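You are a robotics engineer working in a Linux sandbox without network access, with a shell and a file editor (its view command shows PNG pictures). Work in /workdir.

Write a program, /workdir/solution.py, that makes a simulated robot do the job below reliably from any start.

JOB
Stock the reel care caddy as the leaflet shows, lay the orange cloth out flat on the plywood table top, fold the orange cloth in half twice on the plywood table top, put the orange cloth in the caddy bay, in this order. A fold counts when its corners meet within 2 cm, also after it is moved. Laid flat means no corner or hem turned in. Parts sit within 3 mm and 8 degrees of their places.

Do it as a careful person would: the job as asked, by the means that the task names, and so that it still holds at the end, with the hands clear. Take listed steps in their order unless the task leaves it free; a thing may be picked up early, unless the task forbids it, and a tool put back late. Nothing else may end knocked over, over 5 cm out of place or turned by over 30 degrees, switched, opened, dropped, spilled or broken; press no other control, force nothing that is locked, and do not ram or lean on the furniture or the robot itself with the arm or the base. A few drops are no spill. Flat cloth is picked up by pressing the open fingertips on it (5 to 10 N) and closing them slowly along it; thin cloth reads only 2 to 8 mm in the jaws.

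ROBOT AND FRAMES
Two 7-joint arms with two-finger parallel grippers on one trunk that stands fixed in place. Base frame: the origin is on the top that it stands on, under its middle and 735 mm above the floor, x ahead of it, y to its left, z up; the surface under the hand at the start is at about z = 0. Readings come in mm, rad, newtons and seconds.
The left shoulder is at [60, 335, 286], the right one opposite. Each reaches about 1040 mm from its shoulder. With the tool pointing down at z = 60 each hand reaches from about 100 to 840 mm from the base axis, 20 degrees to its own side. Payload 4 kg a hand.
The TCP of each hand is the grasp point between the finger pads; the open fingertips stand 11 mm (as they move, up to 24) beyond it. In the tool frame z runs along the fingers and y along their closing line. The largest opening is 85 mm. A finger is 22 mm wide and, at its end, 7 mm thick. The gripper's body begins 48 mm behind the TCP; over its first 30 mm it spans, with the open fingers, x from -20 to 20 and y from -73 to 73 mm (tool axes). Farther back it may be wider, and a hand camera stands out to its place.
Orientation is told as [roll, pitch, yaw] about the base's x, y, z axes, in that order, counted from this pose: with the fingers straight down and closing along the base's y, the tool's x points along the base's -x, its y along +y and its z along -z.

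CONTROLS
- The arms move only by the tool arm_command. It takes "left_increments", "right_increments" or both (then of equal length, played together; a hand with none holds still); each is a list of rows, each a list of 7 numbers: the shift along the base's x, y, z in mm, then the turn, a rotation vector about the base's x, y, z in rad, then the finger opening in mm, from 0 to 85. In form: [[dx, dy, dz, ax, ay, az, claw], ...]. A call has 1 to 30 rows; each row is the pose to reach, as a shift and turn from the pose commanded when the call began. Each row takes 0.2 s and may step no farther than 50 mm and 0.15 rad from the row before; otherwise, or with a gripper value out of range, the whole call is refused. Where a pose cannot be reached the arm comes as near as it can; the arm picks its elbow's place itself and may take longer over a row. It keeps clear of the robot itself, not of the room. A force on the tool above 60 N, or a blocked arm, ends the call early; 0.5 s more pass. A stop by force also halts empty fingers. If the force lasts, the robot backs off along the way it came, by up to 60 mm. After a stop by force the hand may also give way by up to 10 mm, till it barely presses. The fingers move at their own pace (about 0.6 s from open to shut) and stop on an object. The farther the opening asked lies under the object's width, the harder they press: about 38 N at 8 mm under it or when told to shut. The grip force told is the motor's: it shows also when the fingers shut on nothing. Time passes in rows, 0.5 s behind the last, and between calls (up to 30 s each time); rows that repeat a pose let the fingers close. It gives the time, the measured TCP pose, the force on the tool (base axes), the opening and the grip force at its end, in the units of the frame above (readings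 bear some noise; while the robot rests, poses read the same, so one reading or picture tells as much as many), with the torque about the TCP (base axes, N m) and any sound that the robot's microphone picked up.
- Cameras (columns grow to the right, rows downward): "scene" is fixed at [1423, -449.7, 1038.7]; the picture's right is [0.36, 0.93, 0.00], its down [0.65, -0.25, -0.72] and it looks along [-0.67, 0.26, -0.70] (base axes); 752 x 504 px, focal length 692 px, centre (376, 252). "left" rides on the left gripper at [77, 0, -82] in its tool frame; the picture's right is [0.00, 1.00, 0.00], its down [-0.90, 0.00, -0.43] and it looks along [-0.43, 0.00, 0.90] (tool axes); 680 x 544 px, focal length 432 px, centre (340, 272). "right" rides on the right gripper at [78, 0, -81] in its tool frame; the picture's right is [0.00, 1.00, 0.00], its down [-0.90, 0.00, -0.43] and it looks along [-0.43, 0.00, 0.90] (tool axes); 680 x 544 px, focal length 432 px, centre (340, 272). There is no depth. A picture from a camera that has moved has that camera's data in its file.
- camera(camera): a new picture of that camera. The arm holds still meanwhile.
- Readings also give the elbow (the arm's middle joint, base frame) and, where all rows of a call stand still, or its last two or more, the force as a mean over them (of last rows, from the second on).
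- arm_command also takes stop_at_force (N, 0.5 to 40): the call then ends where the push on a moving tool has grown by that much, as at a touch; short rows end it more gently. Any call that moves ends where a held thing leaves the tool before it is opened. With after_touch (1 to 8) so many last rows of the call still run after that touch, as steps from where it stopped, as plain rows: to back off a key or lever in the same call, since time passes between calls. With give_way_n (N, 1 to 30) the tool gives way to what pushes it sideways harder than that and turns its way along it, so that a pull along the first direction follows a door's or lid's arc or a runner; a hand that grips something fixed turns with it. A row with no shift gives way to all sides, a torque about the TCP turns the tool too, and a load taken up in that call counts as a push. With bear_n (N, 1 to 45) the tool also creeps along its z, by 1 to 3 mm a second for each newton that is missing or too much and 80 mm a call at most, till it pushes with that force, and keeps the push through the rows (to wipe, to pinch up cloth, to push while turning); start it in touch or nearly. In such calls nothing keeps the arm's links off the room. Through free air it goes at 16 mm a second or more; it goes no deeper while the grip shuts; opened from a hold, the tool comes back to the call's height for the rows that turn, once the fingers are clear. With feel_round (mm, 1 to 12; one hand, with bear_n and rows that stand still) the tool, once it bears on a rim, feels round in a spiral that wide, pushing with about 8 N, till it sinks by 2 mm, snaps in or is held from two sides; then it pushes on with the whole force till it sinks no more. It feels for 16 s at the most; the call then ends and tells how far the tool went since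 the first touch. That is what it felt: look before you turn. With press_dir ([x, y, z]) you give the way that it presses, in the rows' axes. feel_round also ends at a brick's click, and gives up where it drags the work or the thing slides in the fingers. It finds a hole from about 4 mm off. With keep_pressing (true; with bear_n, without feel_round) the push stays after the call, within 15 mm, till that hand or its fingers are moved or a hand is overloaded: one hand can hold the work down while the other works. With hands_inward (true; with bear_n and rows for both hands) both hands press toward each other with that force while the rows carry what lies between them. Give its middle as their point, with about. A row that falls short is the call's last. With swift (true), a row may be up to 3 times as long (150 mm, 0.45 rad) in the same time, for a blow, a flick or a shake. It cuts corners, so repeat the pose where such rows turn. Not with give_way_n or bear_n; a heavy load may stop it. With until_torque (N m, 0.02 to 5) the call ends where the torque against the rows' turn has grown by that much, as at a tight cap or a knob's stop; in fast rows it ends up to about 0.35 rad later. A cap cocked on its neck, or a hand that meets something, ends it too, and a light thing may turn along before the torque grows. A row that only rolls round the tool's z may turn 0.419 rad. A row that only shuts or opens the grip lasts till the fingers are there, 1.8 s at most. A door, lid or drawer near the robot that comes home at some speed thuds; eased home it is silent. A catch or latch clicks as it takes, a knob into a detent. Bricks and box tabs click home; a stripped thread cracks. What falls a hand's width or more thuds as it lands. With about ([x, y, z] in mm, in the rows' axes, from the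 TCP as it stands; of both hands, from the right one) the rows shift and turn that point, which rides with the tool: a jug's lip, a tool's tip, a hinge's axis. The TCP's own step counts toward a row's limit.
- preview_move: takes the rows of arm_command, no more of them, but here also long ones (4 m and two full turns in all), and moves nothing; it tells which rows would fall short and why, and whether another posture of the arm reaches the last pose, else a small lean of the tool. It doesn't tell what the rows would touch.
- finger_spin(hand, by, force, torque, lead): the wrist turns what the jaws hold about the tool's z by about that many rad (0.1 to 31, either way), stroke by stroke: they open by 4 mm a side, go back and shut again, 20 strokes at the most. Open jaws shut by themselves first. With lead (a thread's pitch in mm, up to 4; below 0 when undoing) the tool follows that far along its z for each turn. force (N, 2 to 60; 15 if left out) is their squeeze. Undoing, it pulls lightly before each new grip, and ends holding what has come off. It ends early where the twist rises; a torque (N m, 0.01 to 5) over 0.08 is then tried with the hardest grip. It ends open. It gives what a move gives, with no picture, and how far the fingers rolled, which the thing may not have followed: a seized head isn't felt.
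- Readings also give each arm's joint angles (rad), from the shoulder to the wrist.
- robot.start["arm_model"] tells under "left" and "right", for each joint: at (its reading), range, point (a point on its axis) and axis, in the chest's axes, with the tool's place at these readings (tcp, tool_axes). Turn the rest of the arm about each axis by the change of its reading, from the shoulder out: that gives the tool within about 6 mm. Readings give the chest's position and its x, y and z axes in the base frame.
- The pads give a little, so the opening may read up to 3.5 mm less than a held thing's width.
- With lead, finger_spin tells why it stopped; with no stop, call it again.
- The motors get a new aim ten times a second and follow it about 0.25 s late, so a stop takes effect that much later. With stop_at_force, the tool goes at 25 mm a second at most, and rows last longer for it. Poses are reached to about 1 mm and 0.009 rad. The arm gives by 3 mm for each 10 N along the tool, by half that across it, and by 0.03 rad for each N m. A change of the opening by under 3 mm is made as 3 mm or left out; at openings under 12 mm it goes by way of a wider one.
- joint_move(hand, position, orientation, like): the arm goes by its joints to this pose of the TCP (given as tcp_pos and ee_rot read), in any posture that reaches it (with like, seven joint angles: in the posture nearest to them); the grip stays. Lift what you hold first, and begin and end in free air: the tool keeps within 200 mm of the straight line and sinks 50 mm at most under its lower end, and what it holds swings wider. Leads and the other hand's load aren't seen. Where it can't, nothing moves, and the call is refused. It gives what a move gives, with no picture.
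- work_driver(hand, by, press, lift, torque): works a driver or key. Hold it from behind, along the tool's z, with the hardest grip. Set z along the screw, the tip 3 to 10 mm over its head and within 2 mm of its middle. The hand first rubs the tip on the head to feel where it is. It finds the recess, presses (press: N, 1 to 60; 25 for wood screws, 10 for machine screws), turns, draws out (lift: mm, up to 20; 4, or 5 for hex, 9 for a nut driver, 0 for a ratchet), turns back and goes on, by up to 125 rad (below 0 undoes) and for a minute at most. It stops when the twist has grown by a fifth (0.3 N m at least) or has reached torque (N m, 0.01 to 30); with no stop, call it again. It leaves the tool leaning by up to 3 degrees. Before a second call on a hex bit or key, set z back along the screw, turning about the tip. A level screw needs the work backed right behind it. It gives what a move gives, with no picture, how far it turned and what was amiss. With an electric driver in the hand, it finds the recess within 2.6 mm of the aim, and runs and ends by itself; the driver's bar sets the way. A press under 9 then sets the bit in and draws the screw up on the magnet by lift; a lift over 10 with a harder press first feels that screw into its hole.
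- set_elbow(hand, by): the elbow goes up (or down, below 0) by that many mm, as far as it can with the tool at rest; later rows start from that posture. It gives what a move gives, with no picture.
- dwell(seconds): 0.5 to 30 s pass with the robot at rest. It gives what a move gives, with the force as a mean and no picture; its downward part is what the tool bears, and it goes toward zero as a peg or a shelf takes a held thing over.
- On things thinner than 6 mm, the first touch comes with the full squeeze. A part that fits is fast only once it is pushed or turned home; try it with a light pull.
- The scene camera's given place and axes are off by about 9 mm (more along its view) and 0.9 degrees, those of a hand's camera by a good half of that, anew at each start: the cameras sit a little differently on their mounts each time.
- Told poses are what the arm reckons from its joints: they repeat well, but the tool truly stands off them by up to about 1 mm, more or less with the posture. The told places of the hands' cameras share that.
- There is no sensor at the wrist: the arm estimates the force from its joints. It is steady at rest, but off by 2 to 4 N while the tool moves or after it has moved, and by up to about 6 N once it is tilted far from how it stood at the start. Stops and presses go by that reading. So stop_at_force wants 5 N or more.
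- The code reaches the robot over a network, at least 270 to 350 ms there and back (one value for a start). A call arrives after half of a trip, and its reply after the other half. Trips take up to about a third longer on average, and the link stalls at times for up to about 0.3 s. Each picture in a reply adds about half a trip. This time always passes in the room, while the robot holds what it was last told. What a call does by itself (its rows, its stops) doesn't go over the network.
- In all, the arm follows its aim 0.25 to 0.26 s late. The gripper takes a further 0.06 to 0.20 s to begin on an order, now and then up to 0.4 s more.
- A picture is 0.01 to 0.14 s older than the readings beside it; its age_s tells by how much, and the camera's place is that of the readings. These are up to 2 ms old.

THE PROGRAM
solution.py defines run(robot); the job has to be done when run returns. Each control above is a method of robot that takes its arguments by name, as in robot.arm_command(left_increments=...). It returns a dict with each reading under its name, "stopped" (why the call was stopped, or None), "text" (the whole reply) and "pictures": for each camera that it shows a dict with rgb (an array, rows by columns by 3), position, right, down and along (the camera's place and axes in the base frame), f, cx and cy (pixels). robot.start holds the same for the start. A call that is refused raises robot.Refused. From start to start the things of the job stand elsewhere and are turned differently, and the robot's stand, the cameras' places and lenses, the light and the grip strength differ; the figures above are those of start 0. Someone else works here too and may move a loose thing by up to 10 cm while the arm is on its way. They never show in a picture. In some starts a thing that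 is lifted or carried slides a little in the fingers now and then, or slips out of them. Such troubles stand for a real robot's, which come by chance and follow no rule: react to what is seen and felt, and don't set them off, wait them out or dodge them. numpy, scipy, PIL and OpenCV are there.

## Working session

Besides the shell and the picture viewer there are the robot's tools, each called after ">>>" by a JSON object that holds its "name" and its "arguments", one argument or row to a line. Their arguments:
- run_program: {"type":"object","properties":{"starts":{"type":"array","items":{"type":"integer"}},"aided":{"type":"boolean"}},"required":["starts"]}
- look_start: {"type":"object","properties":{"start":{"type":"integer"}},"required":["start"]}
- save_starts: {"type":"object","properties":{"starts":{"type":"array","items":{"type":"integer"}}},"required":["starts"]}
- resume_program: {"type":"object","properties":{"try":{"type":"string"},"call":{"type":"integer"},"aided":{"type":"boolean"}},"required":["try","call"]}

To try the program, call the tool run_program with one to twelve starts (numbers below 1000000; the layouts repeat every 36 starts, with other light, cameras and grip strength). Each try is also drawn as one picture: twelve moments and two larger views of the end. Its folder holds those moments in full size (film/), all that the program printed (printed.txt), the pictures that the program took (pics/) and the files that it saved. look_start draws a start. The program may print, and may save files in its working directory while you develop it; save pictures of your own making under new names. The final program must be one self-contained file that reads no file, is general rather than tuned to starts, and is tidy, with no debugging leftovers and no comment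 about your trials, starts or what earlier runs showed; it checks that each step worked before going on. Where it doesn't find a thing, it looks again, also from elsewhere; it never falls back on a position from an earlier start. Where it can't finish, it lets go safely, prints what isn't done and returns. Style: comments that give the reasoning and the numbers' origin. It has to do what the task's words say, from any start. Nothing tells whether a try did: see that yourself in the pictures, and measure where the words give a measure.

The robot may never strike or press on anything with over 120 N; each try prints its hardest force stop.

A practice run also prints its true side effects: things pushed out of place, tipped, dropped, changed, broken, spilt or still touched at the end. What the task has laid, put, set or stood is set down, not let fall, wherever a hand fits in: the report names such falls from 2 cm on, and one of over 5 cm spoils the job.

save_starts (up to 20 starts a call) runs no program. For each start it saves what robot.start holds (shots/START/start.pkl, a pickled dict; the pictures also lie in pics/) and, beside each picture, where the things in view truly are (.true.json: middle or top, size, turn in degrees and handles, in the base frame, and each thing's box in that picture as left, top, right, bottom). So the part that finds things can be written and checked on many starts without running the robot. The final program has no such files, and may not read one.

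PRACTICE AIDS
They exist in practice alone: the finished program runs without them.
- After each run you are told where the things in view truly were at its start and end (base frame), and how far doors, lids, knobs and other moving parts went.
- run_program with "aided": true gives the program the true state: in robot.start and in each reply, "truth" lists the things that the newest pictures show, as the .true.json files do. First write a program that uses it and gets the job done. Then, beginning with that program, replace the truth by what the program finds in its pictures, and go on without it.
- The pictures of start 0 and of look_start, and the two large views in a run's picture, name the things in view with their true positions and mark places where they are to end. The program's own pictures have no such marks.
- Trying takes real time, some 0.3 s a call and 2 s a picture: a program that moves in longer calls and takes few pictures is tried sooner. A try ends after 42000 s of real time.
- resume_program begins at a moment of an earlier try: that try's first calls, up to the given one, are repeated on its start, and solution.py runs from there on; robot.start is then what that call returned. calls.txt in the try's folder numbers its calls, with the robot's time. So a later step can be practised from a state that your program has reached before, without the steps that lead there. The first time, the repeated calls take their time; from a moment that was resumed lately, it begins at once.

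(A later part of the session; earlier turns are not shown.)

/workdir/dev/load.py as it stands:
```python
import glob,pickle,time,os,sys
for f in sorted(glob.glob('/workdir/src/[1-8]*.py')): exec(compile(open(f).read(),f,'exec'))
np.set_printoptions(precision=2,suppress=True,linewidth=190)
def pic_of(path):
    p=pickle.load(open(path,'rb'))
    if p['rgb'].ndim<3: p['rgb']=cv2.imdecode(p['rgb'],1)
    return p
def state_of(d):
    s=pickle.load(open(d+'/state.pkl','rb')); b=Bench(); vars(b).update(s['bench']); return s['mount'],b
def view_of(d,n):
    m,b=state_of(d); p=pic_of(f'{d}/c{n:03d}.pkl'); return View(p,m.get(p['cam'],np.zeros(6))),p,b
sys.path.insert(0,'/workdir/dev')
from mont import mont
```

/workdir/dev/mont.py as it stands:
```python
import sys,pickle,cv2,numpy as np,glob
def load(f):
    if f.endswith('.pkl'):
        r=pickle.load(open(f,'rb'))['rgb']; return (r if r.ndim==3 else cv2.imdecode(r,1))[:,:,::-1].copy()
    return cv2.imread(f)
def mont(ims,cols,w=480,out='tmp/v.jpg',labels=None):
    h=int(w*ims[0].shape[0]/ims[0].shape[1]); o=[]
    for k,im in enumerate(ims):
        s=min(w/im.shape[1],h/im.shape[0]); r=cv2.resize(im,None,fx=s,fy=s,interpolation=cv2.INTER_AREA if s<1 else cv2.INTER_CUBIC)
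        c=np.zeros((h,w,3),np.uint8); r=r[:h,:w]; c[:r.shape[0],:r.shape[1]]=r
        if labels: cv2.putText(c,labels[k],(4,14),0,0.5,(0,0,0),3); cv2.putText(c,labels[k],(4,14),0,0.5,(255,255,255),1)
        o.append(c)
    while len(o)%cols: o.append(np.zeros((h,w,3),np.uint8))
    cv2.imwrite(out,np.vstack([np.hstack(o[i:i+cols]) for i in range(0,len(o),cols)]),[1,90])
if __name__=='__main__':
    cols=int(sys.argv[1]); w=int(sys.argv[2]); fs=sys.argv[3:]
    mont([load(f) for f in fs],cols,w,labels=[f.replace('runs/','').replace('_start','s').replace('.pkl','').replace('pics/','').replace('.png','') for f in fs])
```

```bash
cd /workdir; cat > tmp/q1.py <<'E'
import sys
exec(open('/workdir/dev/load.py').read())
for d in sys.argv[1:]:
    last=None
    for f in sorted(glob.glob(d+'/c*.pkl')):
        p=pickle.load(open(f,'rb'))
        for t in p['truth'] or []:
            if 'leaflet' in t['name'] :
                c=np.array(t.get('centre') or t.get('middle') or t.get('top'))
                if last is None or np.linalg.norm(c-last)>1.5:
                    print(d,f[-8:],{k:v for k,v in t.items() if k not in('box',)})
                last=c
E
python3 tmp/q1.py runs/060_start31 | cut -c1-260; sed -n 80,260p runs/060_start31/log.txt | grep '^  #' | grep -v picture | cut -c1-170
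```

```text
runs/060_start31 c006.pkl {'name': 'caddy leaflet', 'centre': [469.0, -18.0, 133.0], 'size': [420.0, 193.0, 265.0], 'yaw': -40.0, 'tilt': 0, 'foot_top_z': [0.0, 265.0]}
runs/060_start31 c096.pkl {'name': 'caddy leaflet', 'centre': [462.0, -62.0, 133.0], 'size': [420.0, 193.0, 265.0], 'yaw': -41.0, 'tilt': 0, 'foot_top_z': [0.0, 265.0]}
runs/060_start31 c171.pkl {'name': 'caddy leaflet', 'centre': [511.0, -302.0, 133.0], 'size': [420.0, 193.0, 265.0], 'yaw': -62.0, 'tilt': 0, 'foot_top_z': [0.0, 266.0]}
runs/060_start31 c185.pkl {'name': 'caddy leaflet', 'centre': [543.0, -338.0, 133.0], 'size': [420.0, 193.0, 265.0], 'yaw': -64.0, 'tilt': 0, 'foot_top_z': [0.0, 265.0]}
  #43 108s/322r   | l [277.4 -56.3 102.5] F[0 0 1] w38.1 g19 q3,5,6,7 [-0.3  0.2  0.8 -0.5] ez634
  #45 110s/331r   | l [277.4 -56.6 102.9] F[ 0 -1  1] w38.1 g19 q3,5,6,7 [-0.3  0.2  0.8 -0.5] ez634
  #46 113s/347r  {'stop_at_force': 6} | l [276.9 -56.   55.4] F[0 0 3] w38.1 g19 q3,5,6,7 [-0.3  0.3  0.7 -0.5] ez613 STOP: stopped in row 2 (left hand): the force on the
  #47 115s/352r   | l [276.9 -56.   55.4] F[0 0 2] w50.7 g0 q3,5,6,7 [-0.3  0.3  0.7 -0.5] ez613
  #48 116s/355r   | l [277.1 -56.7 135.6] F[-1  0  1] w50.7 g0 q3,5,6,7 [-0.3  0.2  0.9 -0.5] ez646
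  #49 117s/359r   | l [287.9 -66.8 135.3] F[-2  1  1] w84.7 g0 q3,5,6,7 [-0.3  0.2  0.9 -0.5] ez640
  #51 120s/368r   | l [ 187.7 -225.8  136. ] F[-1  0  1] w84.7 g0 q3,5,6,7 [-0.3  0.2  1.1 -0.7] ez584
  #53 122s/374r   | l [ 173.9 -212.   136.4] F[ 1 -2  1] w56.1 g0 q3,5,6,7 [-0.3  0.2  1.1 -0.7] ez594
  #54 126s/387r  {'stop_at_force': 8} | l [ 173.7 -212.7   55.8] F[0 1 3] w56.1 g0 q3,5,6,7 [-0.3  0.3  0.9 -0.8] ez560
  #56 129s/399r   | l [ 173.7 -212.8   56.1] F[0 1 3] w32.6 g19 q3,5,6,7 [-0.3  0.3  0.9 -0.8] ez560
  #57 140s/448r  {'stop_at_force': 10} | l [310.6 -90.2 102.8] F[-1 -3 -1] w32.6 g19 q3,5,6,7 [-0.3  0.2  0.9 -0.4] ez615
  #59 142s/458r   | l [310.7 -90.1 102.6] F[-1 -3 -1] w32.6 g19 q3,5,6,7 [-0.3  0.2  0.9 -0.5] ez614
  #60 144s/470r  {'stop_at_force': 6} | l [311.1 -90.6  55.8] F[-1  0  2] w32.6 g19 q3,5,6,7 [-0.3  0.3  0.7 -0.5] ez593 STOP: stopped in row 2 (left hand): the force on 
  #61 146s/476r   | l [311.4 -89.8  55.9] F[-1  0  2] w45.9 g0 q3,5,6,7 [-0.3  0.3  0.7 -0.5] ez593
  #62 148s/479r   | l [311.6 -90.5 136.1] F[-2  0  0] w45.9 g0 q3,5,6,7 [-0.3  0.2  0.9 -0.4] ez629
  #63 149s/483r   | l [ 321.7 -101.3  135.4] F[-1  0  1] w84.7 g0 q3,5,6,7 [-0.3  0.2  1.  -0.4] ez621
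  #65 152s/494r   | l [ 235.5 -278.3  136.2] F[0 0 0] w84.7 g0 q3,5,6,7 [-0.3  0.2  1.3 -0.6] ez537
  #67 154s/500r   | l [ 222.1 -264.   136. ] F[0 0 1] w52.0 g0 q3,5,6,7 [-0.3  0.2  1.2 -0.6] ez550
  #68 158s/513r  {'stop_at_force': 8} | l [ 221.7 -264.    56.4] F[0 0 2] w52.0 g0 q3,5,6,7 [-0.2  0.2  1.  -0.7] ez521
  #70 160s/524r   | l [ 221.6 -264.1   56.7] F[0 0 2] w28.9 g19 q3,5,6,7 [-0.2  0.2  1.1 -0.7] ez521
  #71 172s/563r  {'stop_at_force': 10} | l [ 341.9 -122.3  103.4] F[0 0 0] w28.9 g20 q3,5,6,7 [-0.3  0.3  1.  -0.4] ez594
  #73 174s/573r   | l [ 342.6 -120.8  103.2] F[0 0 0] w28.9 g19 q3,5,6,7 [-0.3  0.2  0.9 -0.4] ez594
  #74 177s/585r  {'stop_at_force': 6} | l [ 341.9 -121.3   56.4] F[0 1 1] w28.9 g19 q3,5,6,7 [-0.3  0.3  0.9 -0.4] ez573 STOP: stopped in row 3 (left hand): the force on 
  #75 178s/593r   | l [ 341.9 -121.3   56.4] F[0 0 1] w41.5 g0 q3,5,6,7 [-0.3  0.3  0.9 -0.4] ez573
  #76 180s/597r   | l [ 342.6 -121.6  137.1] F[0 0 0] w41.5 g0 q3,5,6,7 [-0.3  0.2  1.  -0.4] ez606
  #77 182s/602r   | l [ 353.4 -131.9  136.6] F[-1  1  1] w85.3 g0 q3,5,6,7 [-0.3  0.2  1.1 -0.4] ez597
  #79 187s/616r   | l [499.1 400.8 449.8] F[0 0 0] w85.3 g0 q3,5,6,7 [ 0.1 -0.   1.8  0. ] ez683
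  #80 190s/625r   | r [ 365.7 -283.2  135.9] F[-1  0  0] w85.3 g0 q3,5,6,7 [-0.   0.   0.7 -0.9] ez691
  #82 192s/631r   | r [ 351.2 -269.1  136.6] F[0 0 0] w48.3 g0 q3,5,6,7 [-0.   0.   0.7 -1. ] ez694
  #83 196s/642r  {'stop_at_force': 8} | r [ 350.3 -269.3   55.3] F[-1  0  1] w48.3 g0 q3,5,6,7 [-0.   0.   0.4 -1. ] ez660
  #85 199s/650r   | r [ 350.4 -269.3   55.5] F[-1 -1  1] w24.5 g19 q3,5,6,7 [-0.   0.   0.4 -1. ] ez661
  #86 207s/686r  {'stop_at_force': 10} | r [ 370.  -150.3  102.5] F[-1 -2 -1] w24.5 g19 q3,5,6,7 [-0.   0.   0.6 -1.3] ez668
  #88 209s/696r   | r [ 369.9 -150.5  102.6] F[ 0 -1 -1] w24.5 g19 q3,5,6,7 [-0.   0.   0.6 -1.3] ez669
  #89 212s/711r  {'stop_at_force': 6} | r [ 370.5 -149.7   55.5] F[-2  0  0] w24.5 g19 q3,5,6,7 [-0.   0.   0.5 -1.3] ez646 STOP: stopped in row 3 (right hand): the force
  #90 214s/716r   | r [ 370.5 -149.7   55.4] F[-1  0  0] w38.4 g0 q3,5,6,7 [-0.   0.   0.5 -1.3] ez646
  #91 215s/720r   | r [ 370.2 -149.7  136.4] F[1 0 0] w38.4 g0 q3,5,6,7 [-0.   0.   0.7 -1.3] ez679
  #92 216s/723r   | r [ 380.8 -160.9  135.8] F[-1 -1 -1] w85.3 g0 q3,5,6,7 [-0.   0.   0.7 -1.3] ez678
  #94 221s/735r   | r [ 409.6 -604.3  449.6] F[-2 -1  1] w85.3 g0 q3,5,6,7 [ 0.4 -0.1  1.8  0.1] ez681
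  #95 226s/747r   | l [ 273.9 -195.1  135.7] F[-1  0  1] w85.3 g0 q3,5,6,7 [-0.3  0.3  1.1 -0.6] ez585
  #97 228s/753r   | l [ 257.7 -186.6  136.3] F[ 0 -1  0] w44.5 g0 q3,5,6,7 [-0.3  0.3  1.1 -0.6] ez591
  #98 232s/763r  {'stop_at_force': 8} | l [ 256.8 -188.1   55.8] F[0 1 1] w44.5 g0 q3,5,6,7 [-0.3  0.3  0.9 -0.6] ez559
  #100 234s/771r   | l [ 256.7 -188.2   56. ] F[0 1 1] w20.7 g19 q3,5,6,7 [-0.3  0.3  0.9 -0.6] ez559
  #101 244s/803r  {'stop_at_force': 10} | l [ 395.1 -174.5  103.3] F[-2 -1  0] w20.7 g20 q3,5,6,7 [-0.3  0.3  1.1 -0.4] ez545
  #103 246s/811r   | l [ 394.4 -176.3  103.2] F[-1  0 -1] w20.7 g19 q3,5,6,7 [-0.3  0.3  1.1 -0.4] ez545
  #104 248s/819r  {'stop_at_force': 6} | l [ 392.8 -176.6   74.7] F[-1 -1  1] w20.7 g20 q3,5,6,7 [-0.3  0.3  1.1 -0.4] ez535 STOP: stopped in row 2 (left hand): the force
  #105 249s/823r   | l [ 393.4 -176.1   89.8] F[ 0 -1 -1] w20.7 g20 q3,5,6,7 [-0.3  0.3  1.1 -0.4] ez541
  #107 251s/830r   | l [ 392.2 -177.7   88.8] F[0 0 1] w20.7 g19 q3,5,6,7 [-0.3  0.3  1.1 -0.4] ez537
  #108 254s/839r  {'stop_at_force': 6} | l [ 392.3 -176.5   55.8] F[-2 -1  2] w20.7 g19 q3,5,6,7 [-0.3  0.3  1.  -0.4] ez527 STOP: stopped in row 3 (left hand): the force
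  #109 255s/844r   | l [ 392.4 -176.5   55.7] F[-2 -1  2] w33.7 g0 q3,5,6,7 [-0.3  0.3  1.  -0.4] ez527
  #110 257s/848r   | l [ 392.5 -177.1  137.2] F[-1  0  0] w33.7 g0 q3,5,6,7 [-0.3  0.2  1.2 -0.4] ez559
  #111 259s/852r   | l [ 403.1 -186.7  135.5] F[-2  0  1] w85.3 g0 q3,5,6,7 [-0.3  0.2  1.2 -0.4] ez546
  #113 261s/860r   | l [ 227.6 -151.3  136. ] F[0 0 1] w85.3 g0 q3,5,6,7 [-0.3  0.2  1.  -0.7] ez619
  #115 263s/867r   | l [ 209.6 -146.5  137. ] F[ 0 -1 -1] w39.4 g0 q3,5,6,7 [-0.3  0.2  1.  -0.7] ez623
  #116 268s/876r  {'stop_at_force': 8} | l [ 208.8 -146.1   55.6] F[0 0 2] w39.1 g0 q3,5,6,7 [-0.3  0.3  0.8 -0.7] ez590
  #118 270s/886r   | l [ 208.8 -146.1   55.8] F[0 0 2] w16.7 g18 q3,5,6,7 [-0.3  0.3  0.8 -0.7] ez590
  #119 283s/938r  {'stop_at_force': 10} | l [ 414.9 -199.2  102.5] F[-2 -1  0] w16.7 g18 q3,5,6,7 [-0.3  0.2  1.2 -0.4] ez519
  #121 285s/947r   | l [ 415.4 -198.   102.4] F[-1 -1 -2] w16.7 g17 q3,5,6,7 [-0.3  0.3  1.2 -0.4] ez521
  #122 288s/959r  {'stop_at_force': 6} | l [ 414.4 -198.    55.8] F[ 0 -1  2] w16.7 g18 q3,5,6,7 [-0.3  0.3  1.1 -0.4] ez504 STOP: stopped in row 2 (left hand): the force
  #123 289s/966r   | l [ 414.4 -198.    55.7] F[ 0 -1  1] w29.9 g0 q3,5,6,7 [-0.3  0.3  1.1 -0.4] ez504
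  #124 290s/971r   | l [ 414.5 -197.6  136.3] F[ 0 -1  0] w29.9 g0 q3,5,6,7 [-0.3  0.2  1.3 -0.3] ez535
  #125 292s/974r   | l [ 425.6 -207.7  135.9] F[-2  0  1] w85.3 g0 q3,5,6,7 [-0.3  0.2  1.3 -0.3] ez521
  #127 297s/989r   | l [500.2 399.9 449.8] F[-1  0  0] w85.3 g0 q3,5,6,7 [ 0.  -0.   1.8  0. ] ez682
  #128 301s/1000r   | r [ 321.9 -236.5  135.9] F[ 0 -1  0] w85.3 g0 q3,5,6,7 [-0.1  0.   0.6 -1.1] ez696
  #130 303s/1008r   | r [ 306.9 -229.4  136.1] F[ 0 -2 -1] w36.7 g0 q3,5,6,7 [-0.1  0.   0.6 -1.1] ez698
  #131 307s/1020r  {'stop_at_force': 8} | r [ 306.2 -228.7   56. ] F[-1  0  0] w36.7 g0 q3,5,6,7 [-0.   0.   0.3 -1.2] ez667
  #133 310s/1029r   | r [ 306.1 -228.8   56. ] F[-1  0  0] w13.9 g18 q3,5,6,7 [-0.   0.1  0.3 -1.2] ez667
  #134 312s/1040r  {'stop_at_force': 10} | r [ 305.9 -228.4   96.2] F[-1 -1 -2] w9.2 g0 q3,5,6,7 [-0.   0.   0.5 -1.2] ez687 STOP: stopped in row 2 (right hand): the held
  #135 314s/1045r   | r [ 305.9 -228.3   96.1] F[-1 -1 -2] w27.2 g0 q3,5,6,7 [-0.   0.   0.5 -1.2] ez687
  #136 315s/1049r   | r [ 305.7 -228.8  176.8] F[-2  1  1] w27.2 g0 q3,5,6,7 [-0.1  0.   0.8 -1.1] ez704
  #137 319s/1060r   | r [ 409.4 -604.4  449.1] F[-1  1  0] w85.3 g0 q3,5,6,7 [ 0.5 -0.2  1.8  0.1] ez680
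  #138 324s/1075r   | l [ 207.9 -285.4  289.3] F[-1  0  0] w85.3 g0 q3,5,6,7 [-0.6  0.5  1.8  0.9] ez540
  #140 330s/1094r   | l [499.9 400.4 450.6] F[-2 -2  0] w85.3 g0 q3,5,6,7 [ 0.1 -0.   1.8  0. ] ez682
  #141 334s/1104r   | r [ 322.6 -241.8  136.5] F[ 0 -1  1] w85.3 g0 q3,5,6,7 [ 0.  -0.   0.6 -1. ] ez697
  #143 336s/1111r   | r [ 307.3 -228.7  136. ] F[ 0 -2 -1] w36.7 g0 q3,5,6,7 [ 0.   0.   0.6 -1.1] ez698
  #144 341s/1122r  {'stop_at_force': 8} | r [ 306.2 -228.8   55.6] F[0 0 0] w36.7 g0 q3,5,6,7 [ 0.  -0.   0.3 -1.1] ez666
  #146 343s/1131r   | r [ 306.4 -228.7   55.8] F[0 0 1] w13.6 g19 q3,5,6,7 [ 0.  -0.   0.3 -1.1] ez666
  #147 352s/1171r  {'stop_at_force': 10} | r [ 435.5 -218.7  102.7] F[-2 -1  1] w13.6 g19 q3,5,6,7 [ 0.  -0.   0.7 -1. ] ez658
  #149 354s/1179r   | r [ 436.2 -217.5  102.4] F[-2  0  1] w13.6 g19 q3,5,6,7 [ 0.  -0.   0.7 -1. ] ez658
  #150 356s/1189r  {'stop_at_force': 6} | r [ 435.6 -218.2   74.6] F[0 0 0] w13.6 g19 q3,5,6,7 [ 0.  -0.   0.6 -1. ] ez646 STOP: stopped in row 2 (right hand): the force 
  #151 357s/1194r   | r [ 435.9 -218.8   89. ] F[ 0 -2  0] w13.6 g19 q3,5,6,7 [ 0.  -0.   0.6 -1. ] ez652
  #153 359s/1203r   | r [ 436.  -218.9   88.7] F[-1 -1  0] w13.6 g19 q3,5,6,7 [ 0.  -0.   0.6 -1. ] ez652
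  #154 361s/1212r  {'stop_at_force': 6} | r [ 436.6 -218.1   74.3] F[0 0 2] w13.6 g19 q3,5,6,7 [ 0.  -0.   0.6 -1. ] ez645 STOP: stopped in row 2 (right hand): the force 
  #155 366s/1232r  {'bear_n': 8, 'feel_round': 3} | r [ 435.8 -217.7   55.6] F[ 0 -2  1] w13.6 g19 q3,5,6,7 [ 0.1 -0.1  0.5 -1. ] ez635 STOP: stopped in row 2 (right hand
  #156 367s/1238r  {'stop_at_force': 6} | r [ 435.9 -217.5   55.6] F[ 0 -2  1] w13.6 g19 q3,5,6,7 [ 0.1 -0.1  0.5 -1. ] ez636 STOP: stopped in row 2 (right hand): the for
  #157 368s/1243r   | r [ 435.9 -217.5   55.5] F[ 0 -2  1] w26.9 g0 q3,5,6,7 [ 0.1 -0.1  0.5 -1. ] ez636
  #158 370s/1247r   | r [ 435.9 -216.6  135.7] F[ 0  0 -2] w26.9 g0 q3,5,6,7 [ 0.1 -0.   0.8 -1.1] ez670
  #159 371s/1252r   | r [ 446.3 -227.5  135.4] F[-1  1 -2] w85.3 g0 q3,5,6,7 [ 0.1 -0.   0.8 -1. ] ez667
  #161 376s/1266r   | l [499.8 400.2 450.6] F[-1 -2  0] w85.3 g0 q3,5,6,7 [ 0.1 -0.   1.8  0. ] ez682 | r [ 452.1 -445.9  457.2] F[-1 -1 -2] w85.3 g0 q3,5,6,7 [0.3 0.  1.
```

```bash
cd /workdir; grep -h "STOP\|REFUSED" runs/05[678]_start*/log.txt runs/060_start*/log.txt | grep -v "stop_at_force\|feel_round" | sed 's/.*STOP: //; s/row [0-9]*/row N/; s/[0-9.]* N/X N/g' | cut -c1-100 | sort | uniq -c | sort -rn | head -20; grep -c "STOP" runs/060_start*/log.txt | head -0; for d in runs/058_start* runs/060_start*; do grep -H "STOP\|REFUSED" $d/log.txt | grep -v "stop_at_force\|feel_round\|left the tool\|the held" | cut -c1-330; done | head -40
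```

```text
      5 stopped in rowX N (right hand): the arm was blocked (forearm on something outside); the commanded po
      4 stopped in rowX N (right hand): the force on the tool passed its limit at X N (the readings are from
      2 stopped in rowX N (left hand): the force on the tool passed its limit at X N (the readings are from 
      2   #REFUSED joint_move it found no way there; nothing moved
      1 stopped in rowX N (right hand): the held thing left the tool; the commanded pose is now the measured
      1 stopped in rowX N (left hand): the held thing left the tool; the commanded pose is now the measured 
      1 stopped in rowX N (left hand): the arm was blocked (upper arm on something outside); the commanded p
runs/058_start17/log.txt:  #REFUSED joint_move it found no way there; nothing moved
runs/058_start17/log.txt:  #REFUSED joint_move it found no way there; nothing moved
runs/060_start3/log.txt:  #217 519s/2697r   | l [730.8  15.8  54.7] F[ 4 -2  2] w2.2 g36 q3,5,6,7 [ 0.1  2.3  1.2 -1.5] ez386 | r [ 877.1 -219.8   87.5] F[ 0  0 -4] w2.2 g32 q3,5,6,7 [-0.2 -0.5 -1.4 -1.1] ez337 STOP: stopped in row 8 (right hand): the arm was blocked (forearm on something outside); the commanded pose is now t
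runs/060_start3/log.txt:  #218 521s/2715r   | l [716.8   9.5  55. ] F[ 1 -1  3] w2.2 g36 q3,5,6,7 [ 0.1  2.3  1.2 -1.5] ez387 | r [ 859.1 -227.9   91.6] F[ 2 -2 -2] w2.2 g32 q3,5,6,7 [-0.2 -0.4 -1.4 -1.1] ez344 STOP: stopped in row 5 (right hand): the arm was blocked (forearm on something outside); the commanded pose is now t
runs/060_start3/log.txt:  #220 523s/2735r   | l [718.2   8.4  53.8] F[ 3 -2  5] w2.2 g36 q3,5,6,7 [ 0.1  2.3  1.2 -1.5] ez390 | r [ 864.8 -228.7   89.8] F[ 0 -1 -4] w2.2 g33 q3,5,6,7 [-0.2 -0.4 -1.4 -1.1] ez339 STOP: stopped in row 4 (right hand): the arm was blocked (forearm on something outside); the commanded pose is now t
runs/060_start3/log.txt:  #224 531s/2803r   | l [725.2  13.4  54.9] F[ 2 -1  1] w2.2 g36 q3,5,6,7 [ 0.1  2.3  1.2 -1.5] ez387 | r [ 865.5 -222.7   68.8] F[ 1 -3 -2] w2.2 g33 q3,5,6,7 [-0.2 -0.4 -1.4 -1.1] ez331 STOP: stopped in row 8 (right hand): the arm was blocked (forearm on something outside); the commanded pose is now t
runs/060_start3/log.txt:  #225 533s/2818r   | l [717.7   8.4  55.3] F[ 0 -1  4] w2.2 g36 q3,5,6,7 [ 0.1  2.3  1.3 -1.5] ez386 | r [ 856.4 -231.    71.8] F[ 2 -2 -4] w2.2 g32 q3,5,6,7 [-0.2 -0.4 -1.4 -1.1] ez334 STOP: stopped in row 3 (right hand): the arm was blocked (forearm on something outside); the commanded pose is now t
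runs/060_start31/log.txt:  #163 390s/1322r   | l [ 638.5 -374.8  243.8] F[0 0 3] w43.2 g9 q3,5,6,7 [-0.2  0.2  0.7 -0.2] ez472 | r [ 630.1 -528.3  143.6] F[ 1  0 -1] w40.5 g0 q3,5,6,7 [ 0.2 -0.2  1.   0.7] ez589 STOP: stopped in row 23 (left hand): the force on the tool passed its limit at 71 N (the readings are from after the
runs/060_start31/log.txt:  #169 407s/1397r   | l [ 648.  -366.   256.1] F[2 0 2] w40.5 g0 q3,5,6,7 [-0.1  0.3  0.7 -0.4] ez486 | r [ 623.8 -547.1  164.3] F[-2 -3  2] w40.5 g0 q3,5,6,7 [ 0.  -0.2  1.1  0.8] ez596 STOP: stopped in row 22 (left hand): the force on the tool passed its limit at 74 N (the readings are from after the
runs/060_start31/log.txt:  #179 438s/1748r   | r [ 597.8 -367.5  296.6] F[ 1 -1  2] w7.1 g25 q3,5,6,7 [ 0.2 -0.1  1.4 -0.4] ez652 STOP: stopped in row 10 (right hand): the force on the tool passed its limit at 77 N (the readings are from after th
runs/060_start31/log.txt:  #180 440s/1794r   | r [ 590.6 -388.   297.7] F[1 1 2] w7.1 g26 q3,5,6,7 [ 0.2 -0.1  1.3 -0.3] ez663 STOP: stopped in row 5 (right hand): the force on the tool passed its limit at 74 N (the readings are from after the
runs/060_start31/log.txt:  #181 442s/1840r   | r [ 584.8 -409.   298.8] F[0 0 7] w6.8 g34 q3,5,6,7 [ 0.1 -0.2  1.2 -0.2] ez670 STOP: stopped in row 5 (right hand): the force on the tool passed its limit at 72 N (the readings are from after the
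runs/060_start31/log.txt:  #182 444s/1877r   | r [ 566.7 -438.5  283.7] F[ 1  1 -9] w6.1 g30 q3,5,6,7 [ 0.1 -0.2  1.1 -0.1] ez677 STOP: stopped in row 5 (right hand): the force on the tool passed its limit at 62 N (the readings are from after the
runs/060_start8/log.txt:  #323 793s/4631r  {'bear_n': 8, 'press_dir': [0, 0, -1]} | l [ 683.2 -161.4   30.2] F[ 0 -1 -3] w2.3 g22 q3,5,6,7 [-0.  -0.7  1.2 -1.5] ez344 | r [ 899.5 -205.7   25.8] F[-1  1  2] w3.1 g2 q3,5,6,7 [-0.2 -0.2  0.6  0.7] ez410 STOP: stopped in row 13 (left hand): the arm was blocked (upper arm on somethin
```

```bash
cd /workdir; cat > tmp/q1.py <<'E'
import sys,glob,pickle,numpy as np
for d in sys.argv[1:]:
    last={}
    for f in sorted(glob.glob(d+'/c*.pkl')):
        p=pickle.load(open(f,'rb'))
        for t in p['truth'] or []:
            if 'caddy' in t['name'] and ('centre' in t) and 'hole' not in t['name'] and 'bay' not in t['name']:
                c=np.array(t['centre']); n=t['name']
                if n in last and np.linalg.norm(c-last[n])>2.5:
                    print(d,f[-8:],n,last[n],'->',c,t.get('yaw'))
                last[n]=c
E
python3 tmp/q1.py runs/057_start* runs/058_start* runs/060_start* | cut -c1-200; grep -B14 -A8 '#323 ' runs/060_start8/log.txt | cut -c1-330
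```

```text
runs/058_start10 c330.pkl reel care caddy [446.  -3.  14.] -> [443.  -2.  14.] 1.0
runs/058_start17 c198.pkl caddy leaflet [429. 280. 133.] -> [428. 277. 133.] 1.0
runs/058_start2 c346.pkl reel care caddy [445.  -2.  14.] -> [428.  -5.  14.] 0.0
runs/058_start31 c096.pkl caddy leaflet [469. -18. 133.] -> [465. -45. 133.] -40.0
runs/058_start31 c129.pkl caddy leaflet [465. -45. 133.] -> [470. -34. 133.] -41.0
runs/060_start2 c247.pkl reel care caddy [445.  -2.  14.] -> [440.   9.  14.] -2.0
runs/060_start3 c219.pkl reel care caddy [446.  -4.  14.] -> [429.   0.  14.] -7.0
runs/060_start3 c226.pkl reel care caddy [429.   0.  14.] -> [418.   3.  14.] -11.0
runs/060_start31 c096.pkl reel care caddy [ 278. -210.   14.] -> [ 276. -217.   14.] -43.0
runs/060_start31 c096.pkl caddy leaflet [469. -18. 133.] -> [462. -62. 133.] -41.0
runs/060_start31 c171.pkl caddy leaflet [462. -62. 133.] -> [ 511. -302.  133.] -62.0
runs/060_start31 c185.pkl caddy leaflet [ 511. -302.  133.] -> [ 543. -338.  133.] -64.0
runs/060_start8 c140.pkl reel care caddy [445.  -2.  14.] -> [443.  -5.  14.] 0.0
  #313 763s/4418r   | l [919.9  42.5  33.9] F[-2  2  6] w2.3 g22 q3,5,6,7 [ 0.2  0.2  0.5 -0.5] ez374 | r [ 920.2 -184.3   29.8] F[-2  1  0] w2.7 g8 q3,5,6,7 [ 0.3 -0.1  0.3 -0.3] ez418
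  #314 767s/4476r  {'bear_n': 5, 'press_dir': [0, 0, -1]} | l [923.2  65.8  26.1] F[-1  3  4] w48.1 g0 q3,5,6,7 [ 0.2  0.2  0.4 -0.5] ez377 | r [ 919.3 -208.7   21.2] F[-2  0  2] w48.7 g0 q3,5,6,7 [ 0.2 -0.1  0.3 -0.3] ez419
  #315 770s/4503r   | l [921.6  67.  122.4] F[2 3 1] w48.1 g0 q3,5,6,7 [ 0.2  0.2  0.5 -0.4] ez435 | r [ 918.6 -208.6  119.1] F[-2  1  0] w48.7 g0 q3,5,6,7 [ 0.2 -0.1  0.4 -0.3] ez475
NOTE laid False False
  #316 774s/4518r   | l [500.1 399.7 450.7] F[0 0 0] w85.3 g0 q3,5,6,7 [ 0.1 -0.   1.8  0. ] ez682 | r [ 676.1 -111.2  455.2] F[1 0 1] w85.3 g0 q3,5,6,7 [ 0.  -0.   1.5  0. ] ez630
  #317 picture right
  #318 777s/4529r   | l [500.4 399.7 449.4] F[-1  0  1] w85.3 g0 q3,5,6,7 [ 0.1 -0.   1.8  0. ] ez682 | r [ 666.9 -137.9  493.5] F[ 0  1 -1] w85.3 g0 q3,5,6,7 [ 0.  -0.   1.6  0. ] ez641
  #319 picture right
EV {"kind": "look", "n": 319, "t": 777, "area": 0.7862330905306972, "whole": true, "quad": [[628.72, -172.14], [933.84, -243.42], [981.65, 52.51], [671.97, 12.83]], "own": [[627.0, -174.0, 1.0], [736.0, -74.0, 11.0], [990.0, 58.0, 11.0], [934.0, -245.0, 2.0]], "open": 0.78, "top": 24.0}
EV {"kind": "tidied", "n": 319, "t": 777, "says": false, "faults": [], "own": [[627.0, -174.0, 1.0], [736.0, -74.0, 11.0], [990.0, 58.0, 11.0], [934.0, -245.0, 2.0]], "open": 0.78, "top": 24.0}
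NOTE spread -1.06 [(array([ 660., -166.]), -2), (array([ 907., -210.]), -50)] Lane(middle=array([630., -30.,   0.]), heading=np.float64(-1.5707963267948966), trail=array([ 1.,  0., -0.])) over -1.0
  #320 786s/4564r   | l [ 662.  -156.4  144.7] F[ 0 -1 -1] w40.3 g0 q3,5,6,7 [-0.  -0.7  1.3 -1.6] ez428 | r [ 899.8 -213.   145.8] F[0 1 1] w39.9 g0 q3,5,6,7 [-0.2 -0.2  0.8  0.6] ez465
  #321 788s/4574r   | l [ 662.  -156.5   45.9] F[ 1 -2 -1] w40.3 g0 q3,5,6,7 [-0.  -0.7  1.2 -1.5] ez381 | r [ 900.8 -213.5   47.9] F[0 0 0] w39.9 g0 q3,5,6,7 [-0.2 -0.2  0.7  0.7] ez419
  #322 790s/4586r   | l [ 662.5 -156.2   29.9] F[ 1 -1 -2] w40.3 g0 q3,5,6,7 [-0.1 -0.7  1.1 -1.5] ez379 | r [ 900.4 -212.2   29.6] F[-1  1 -1] w39.9 g0 q3,5,6,7 [-0.2 -0.2  0.6  0.7] ez408
  #323 793s/4631r  {'bear_n': 8, 'press_dir': [0, 0, -1]} | l [ 683.2 -161.4   30.2] F[ 0 -1 -3] w2.3 g22 q3,5,6,7 [-0.  -0.7  1.2 -1.5] ez344 | r [ 899.5 -205.7   25.8] F[-1  1  2] w3.1 g2 q3,5,6,7 [-0.2 -0.2  0.6  0.7] ez410 STOP: stopped in row 13 (left hand): the arm was blocked (upper arm on something outside); the commande
  #324 794s/4655r   | l [ 683.7 -162.6   46.1] F[ 2  0 -3] w2.3 g22 q3,5,6,7 [-0.  -0.7  1.2 -1.5] ez356 | r [ 898.5 -206.1   36.5] F[0 1 1] w2.3 g22 q3,5,6,7 [-0.2 -0.2  0.6  0.7] ez418
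NOTE pinch True [2.3, 2.3] [[662.07, -156.52, 24.65, 1.37, -0.15, -0.72, 40.0], [900.39, -213.18, 25.27, 0.53, 0.53, 0.31, 40.0]]
  #325 800s/4732r   | l [ 658.8 -166.6  355.9] F[ 1  1 -2] w2.3 g22 q3,5,6,7 [ 0.4 -0.3  1.1 -1.9] ez582 | r [ 884.  -205.7  360.9] F[-4  2 -2] w2.3 g22 q3,5,6,7 [ 0.1 -0.1  0.9  0.4] ez567
  #326 801s/4756r  {'stop_at_force': 6} | l [ 655.8 -164.4  356.1] F[6 0 0] w2.3 g22 q3,5,6,7 [ 0.4 -0.3  1.1 -1.9] ez584 | r [ 886.7 -204.3  360.8] F[-7  1  0] w2.3 g22 q3,5,6,7 [ 0.1 -0.1  0.9  0.4] ez569 STOP: stopped in row 1 (left hand): the force on the tool changed by as much as was asked; the commanded pose now li
NOTE stretch 216 (403.0,)
  #327 808s/4843r   | l [981.3  83.  340.6] F[ 2  2 -1] w2.3 g22 q3,5,6,7 [ 0.1 -0.1  0.4 -0.1] ez497 | r [ 984.1 -151.5  337.5] F[-2  2  0] w2.3 g21 q3,5,6,7 [ 0.3 -0.4  0.5 -0.9] ez506
  #328 809s/4855r dwell {'seconds': 0.5}
  #329 813s/4895r   | l [800.9  84.7 171. ] F[ 1  1 -1] w2.3 g22 q3,5,6,7 [-0.  -0.2  1.1 -0.1] ez500 | r [ 794.2 -143.   169.1] F[ 0 -1  0] w2.3 g22 q3,5,6,7 [ 0.2 -0.4  1.2 -1. ] ez500
```

```bash
cd /workdir; grep -B22 '#247 picture' runs/060_start2/log.txt | cut -c1-300; echo; grep -B22 '#346 picture' runs/058_start2/log.txt | cut -c1-300
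```

```text
  #231 582s/2976r   | l [580.6  36.  362.7] F[-1  2  1] w2.7 g3 q3,5,6,7 [ 0.1 -0.1  1.7 -0.6] ez604 | r [ 579.8 -174.2  363.1] F[1 2 0] w2.3 g10 q3,5,6,7 [ 0.2 -0.1  1.7 -0.3] ez637
  #232 583s/2988r   | l [580.3  35.9 346.9] F[0 2 0] w2.7 g3 q3,5,6,7 [ 0.1 -0.1  1.8 -0.6] ez589 | r [ 580.6 -175.9  346. ] F[0 0 2] w2.7 g9 q3,5,6,7 [ 0.2 -0.1  1.6 -0.3] ez636
  #233 585s/3002r  {'stop_at_force': 6} | l [580.   45.5 347.2] F[-1 -1  1] w3.1 g5 q3,5,6,7 [ 0.1 -0.1  1.8 -0.6] ez597 | r [ 579.7 -185.6  345.5] F[0 2 1] w2.7 g10 q3,5,6,7 [ 0.2 -0.1  1.6 -0.2] ez639 STOP: stopped in row 2 (left hand): the force on the tool changed by as much as was asked; the co
  #234 586s/3014r  {'stop_at_force': 6} | l [579.4  45.9 346.7] F[-3 -3  0] w3.1 g5 q3,5,6,7 [ 0.1 -0.1  1.8 -0.6] ez599 | r [ 579.7 -185.9  345.6] F[0 3 0] w2.7 g10 q3,5,6,7 [ 0.2 -0.1  1.6 -0.2] ez639 STOP: stopped in row 1 (left hand): the force on the tool changed by as much as was asked; the co
NOTE stretch 221 (403.0,)
  #235 587s/3023r   | l [580.7  42.7 347.1] F[-1  2  1] w2.7 g3 q3,5,6,7 [ 0.1 -0.1  1.8 -0.6] ez592 | r [ 580.3 -182.2  347.5] F[0 0 0] w2.7 g10 q3,5,6,7 [ 0.2 -0.1  1.6 -0.3] ez638
  #236 589s/3032r dwell {'seconds': 0.5}
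  #237 593s/3064r   | l [778.6  41.4 170.6] F[-2  0  2] w2.7 g3 q3,5,6,7 [ 0.2  0.   1.  -0.6] ez509 | r [ 777.9 -180.6  171. ] F[0 1 0] w2.7 g9 q3,5,6,7 [ 0.2 -0.1  0.8 -0.2] ez559
  #238 596s/3088r   | l [886.4  41.2  69.3] F[-3  2  1] w2.7 g2 q3,5,6,7 [ 0.2  0.1  0.6 -0.6] ez415 | r [ 888.  -182.1   69. ] F[-2  0  1] w2.7 g9 q3,5,6,7 [ 0.2 -0.1  0.5 -0.3] ez458
  #239 597s/3102r   | l [923.2  42.8  40.5] F[-2  0  2] w2.7 g3 q3,5,6,7 [ 0.3  0.1  0.5 -0.7] ez376 | r [ 925.  -179.9   41.6] F[-3  0  0] w2.7 g10 q3,5,6,7 [ 0.3 -0.1  0.4 -0.3] ez416
  #240 599s/3116r   | l [937.6  42.1  36.4] F[-2  0  4] w2.1 g31 q3,5,6,7 [ 0.4  0.1  0.4 -0.8] ez358 | r [ 939.6 -181.8   36.9] F[-2  1  1] w2.7 g10 q3,5,6,7 [ 0.3 -0.1  0.4 -0.3] ez400
NOTE landing [[937.6, 42.1, 36.4, 0.12, 0.84, -0.03, 0.0], [939.6, -181.8, 36.9, -0.06, 0.74, 0.0, 0.0]]
  #241 600s/3125r   | l [938.6  41.6  31.2] F[-1  1  3] w2.1 g31 q3,5,6,7 [ 0.4  0.1  0.4 -0.8] ez352 | r [ 940.  -181.4   29.7] F[-2  0  2] w2.7 g10 q3,5,6,7 [ 0.3 -0.1  0.4 -0.3] ez393
  #242 604s/3156r  {'bear_n': 5, 'press_dir': [0, 0, -1]} | l [936.3  65.4  25.8] F[-3  0  4] w48.7 g0 q3,5,6,7 [ 0.3  0.1  0.3 -0.7] ez366 | r [ 940.  -203.8   22.7] F[0 2 4] w48.7 g0 q3,5,6,7 [ 0.2 -0.1  0.3 -0.2] ez397
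  #243 607s/3167r   | l [935.6  65.9 122.1] F[-4  0  1] w48.3 g0 q3,5,6,7 [ 0.3  0.1  0.5 -0.7] ez425 | r [ 938.7 -206.2  117.9] F[-2  0  0] w48.1 g0 q3,5,6,7 [ 0.2 -0.1  0.5 -0.2] ez451
NOTE laid False False
  #244 611s/3177r   | l [500.7 399.3 450.5] F[0 0 0] w85.3 g0 q3,5,6,7 [ 0.1 -0.   1.8  0. ] ez683 | r [ 680.5 -114.9  454. ] F[0 0 0] w85.3 g0 q3,5,6,7 [ 0.1 -0.1  1.5  0. ] ez636
  #245 picture right
EV {"kind": "look", "n": 245, "t": 611, "area": 1.0005619146722164, "whole": true, "quad": [[655.48, -222.64], [960.38, -225.7], [969.02, 81.78], [658.78, 91.24]], "own": [[652.0, -221.0, 1.0], [957.0, -230.0, 2.0], [971.0, 82.0, 1.0], [661.0, 93.0, 6.0]], "open": 0.98, "top": 12.0}
EV {"kind": "tidied", "n": 245, "t": 611, "says": true, "faults": [], "own": [[652.0, -221.0, 1.0], [957.0, -230.0, 2.0], [971.0, 82.0, 1.0], [661.0, 93.0, 6.0]], "open": 0.98, "top": 12.0}
NOTE square_up -0.2 -> not pulled True
  #246 615s/3185r   | l [500.1 400.2 450.1] F[-1  1  1] w85.3 g0 q3,5,6,7 [ 0.1 -0.   1.8  0. ] ez682 | r [ 625.  -217.8  136.8] F[-2  0  2] w85.3 g0 q3,5,6,7 [ 0.1 -0.1  0.5  0.1] ez635
  #247 picture right

  #330 839s/3874r   | l [818.3  83.2 171.3] F[0 0 1] w2.3 g7 q3,5,6,7 [-0.1  0.1  1.1 -0.3] ez489 | r [ 820.  -140.8  171.5] F[-1  1  0] w2.3 g7 q3,5,6,7 [-0.1  0.   1.1  0. ] ez489
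  #331 842s/3902r   | l [705.   81.3  69. ] F[-1  0  1] w2.3 g7 q3,5,6,7 [-0.1  0.   1.4 -0.3] ez444 | r [ 703.3 -141.7   68.6] F[0 1 0] w2.3 g8 q3,5,6,7 [-0.1 -0.   1.4  0. ] ez447
  #332 844s/3919r   | l [660.5  81.   42.8] F[-2  1  2] w2.3 g7 q3,5,6,7 [-0.1  0.   1.4 -0.3] ez441 | r [ 663.1 -141.4   42.9] F[1 0 0] w2.3 g8 q3,5,6,7 [-0.1 -0.   1.6 -0. ] ez421
  #333 845s/3931r   | l [647.2  80.8  38.5] F[-1  0  0] w2.3 g7 q3,5,6,7 [-0.1  0.   1.5 -0.3] ez431 | r [ 648.8 -142.3   39.8] F[0 0 0] w2.3 g8 q3,5,6,7 [-0.1 -0.   1.5 -0. ] ez438
NOTE landing [[647.2, 80.8, 38.5, -0.06, -0.21, -0.02, 0.0], [648.8, -142.3, 39.8, 0.27, -0.25, 0.0, 0.0]]
  #334 846s/3943r   | l [647.1  81.1  30.5] F[0 1 1] w2.3 g7 q3,5,6,7 [-0.1  0.   1.4 -0.3] ez428 | r [ 648.9 -142.1   31.6] F[1 1 0] w2.3 g7 q3,5,6,7 [-0.1 -0.   1.5 -0. ] ez434
  #335 850s/3988r  {'bear_n': 5, 'press_dir': [0, 0, -1]} | l [649.6 104.2  25. ] F[-2  1  5] w48.1 g0 q3,5,6,7 [-0.1  0.   1.4 -0.3] ez432 | r [ 654.9 -164.2   24.9] F[0 0 4] w48.3 g1 q3,5,6,7 [-0.1 -0.   1.5  0. ] ez428
  #336 853s/4001r   | l [649.1 104.8 122. ] F[0 1 0] w48.1 g0 q3,5,6,7 [-0.1  0.   1.6 -0.3] ez470 | r [ 654.6 -164.4  123.8] F[0 1 0] w48.1 g0 q3,5,6,7 [-0.1 -0.   1.7  0. ] ez466
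NOTE laid False False
  #337 856s/4013r   | l [499.7 400.  450. ] F[-2  1 -1] w84.8 g0 q3,5,6,7 [-0.   0.   1.8  0. ] ez682 | r [662.8 -83.  454.2] F[-2  0  0] w85.3 g0 q3,5,6,7 [-0.1  0.1  1.5 -0. ] ez641
  #338 picture right
EV {"kind": "look", "n": 338, "t": 856, "area": 0.9923621227887617, "whole": true, "quad": [[614.25, -168.66], [924.9, -179.74], [925.99, 122.36], [622.92, 147.4]], "own": [[618.0, 144.0, 1.0], [927.0, 124.0, 2.0], [922.0, -182.0, 2.0], [625.0, -155.0, 10.0]], "open": 0.97, "top": 13.0}
  #339 861s/4025r   | l [499.7 400.1 449.8] F[-2  1 -1] w84.8 g0 q3,5,6,7 [-0.   0.   1.8  0. ] ez682 | r [ 651.1 -134.1   65.4] F[ 0  0 -1] w0.0 g25 q3,5,6,7 [-0.   0.   1.1 -0. ] ez526
  #340 863s/4039r   | r [ 620.3 -163.1   29.5] F[0 0 1] w0.0 g25 q3,5,6,7 [-0.   0.1  0.9 -0. ] ez535
  #341 866s/4070r  {'bear_n': 5, 'press_dir': [0, 0, -1]} | r [ 619.1 -164.7   25.2] F[0 2 5] w0.0 g25 q3,5,6,7 [-0.   0.1  0.9 -0. ] ez534
  #342 867s/4080r   | r [ 617.6 -165.5   61.8] F[0 1 1] w0.0 g26 q3,5,6,7 [-0.   0.1  1.  -0. ] ez553
NOTE sweep [ 614. -169.] 10
  #343 871s/4092r   | l [500.4 399.6 450.6] F[0 0 0] w84.8 g0 q3,5,6,7 [-0.   0.   1.8  0. ] ez682 | r [660.2 -68.7 455.8] F[0 0 2] w85.3 g0 q3,5,6,7 [-0.1  0.1  1.6 -0. ] ez625
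  #344 picture right
EV {"kind": "look", "n": 344, "t": 871, "area": 1.0079188345473464, "whole": true, "quad": [[608.02, -172.77], [923.89, -181.51], [926.18, 122.7], [622.49, 143.99]], "own": [[617.0, 141.0, 1.0], [927.0, 124.0, 2.0], [921.0, -183.0, 3.0], [609.0, -169.0, 11.0]], "open": 0.99, "top": 12.0}
EV {"kind": "tidied", "n": 344, "t": 871, "says": true, "faults": [], "own": [[617.0, 141.0, 1.0], [927.0, 124.0, 2.0], [921.0, -183.0, 3.0], [609.0, -169.0, 11.0]], "open": 0.99, "top": 12.0}
  #345 874s/4105r   | l [499.9 400.4 449.9] F[-2  1  1] w84.8 g0 q3,5,6,7 [-0.   0.   1.8  0. ] ez681 | r [ 579.5 -173.   136.5] F[-1  0  0] w85.3 g0 q3,5,6,7 [-0.1  0.1  0.4 -0. ] ez647
  #346 picture right
```

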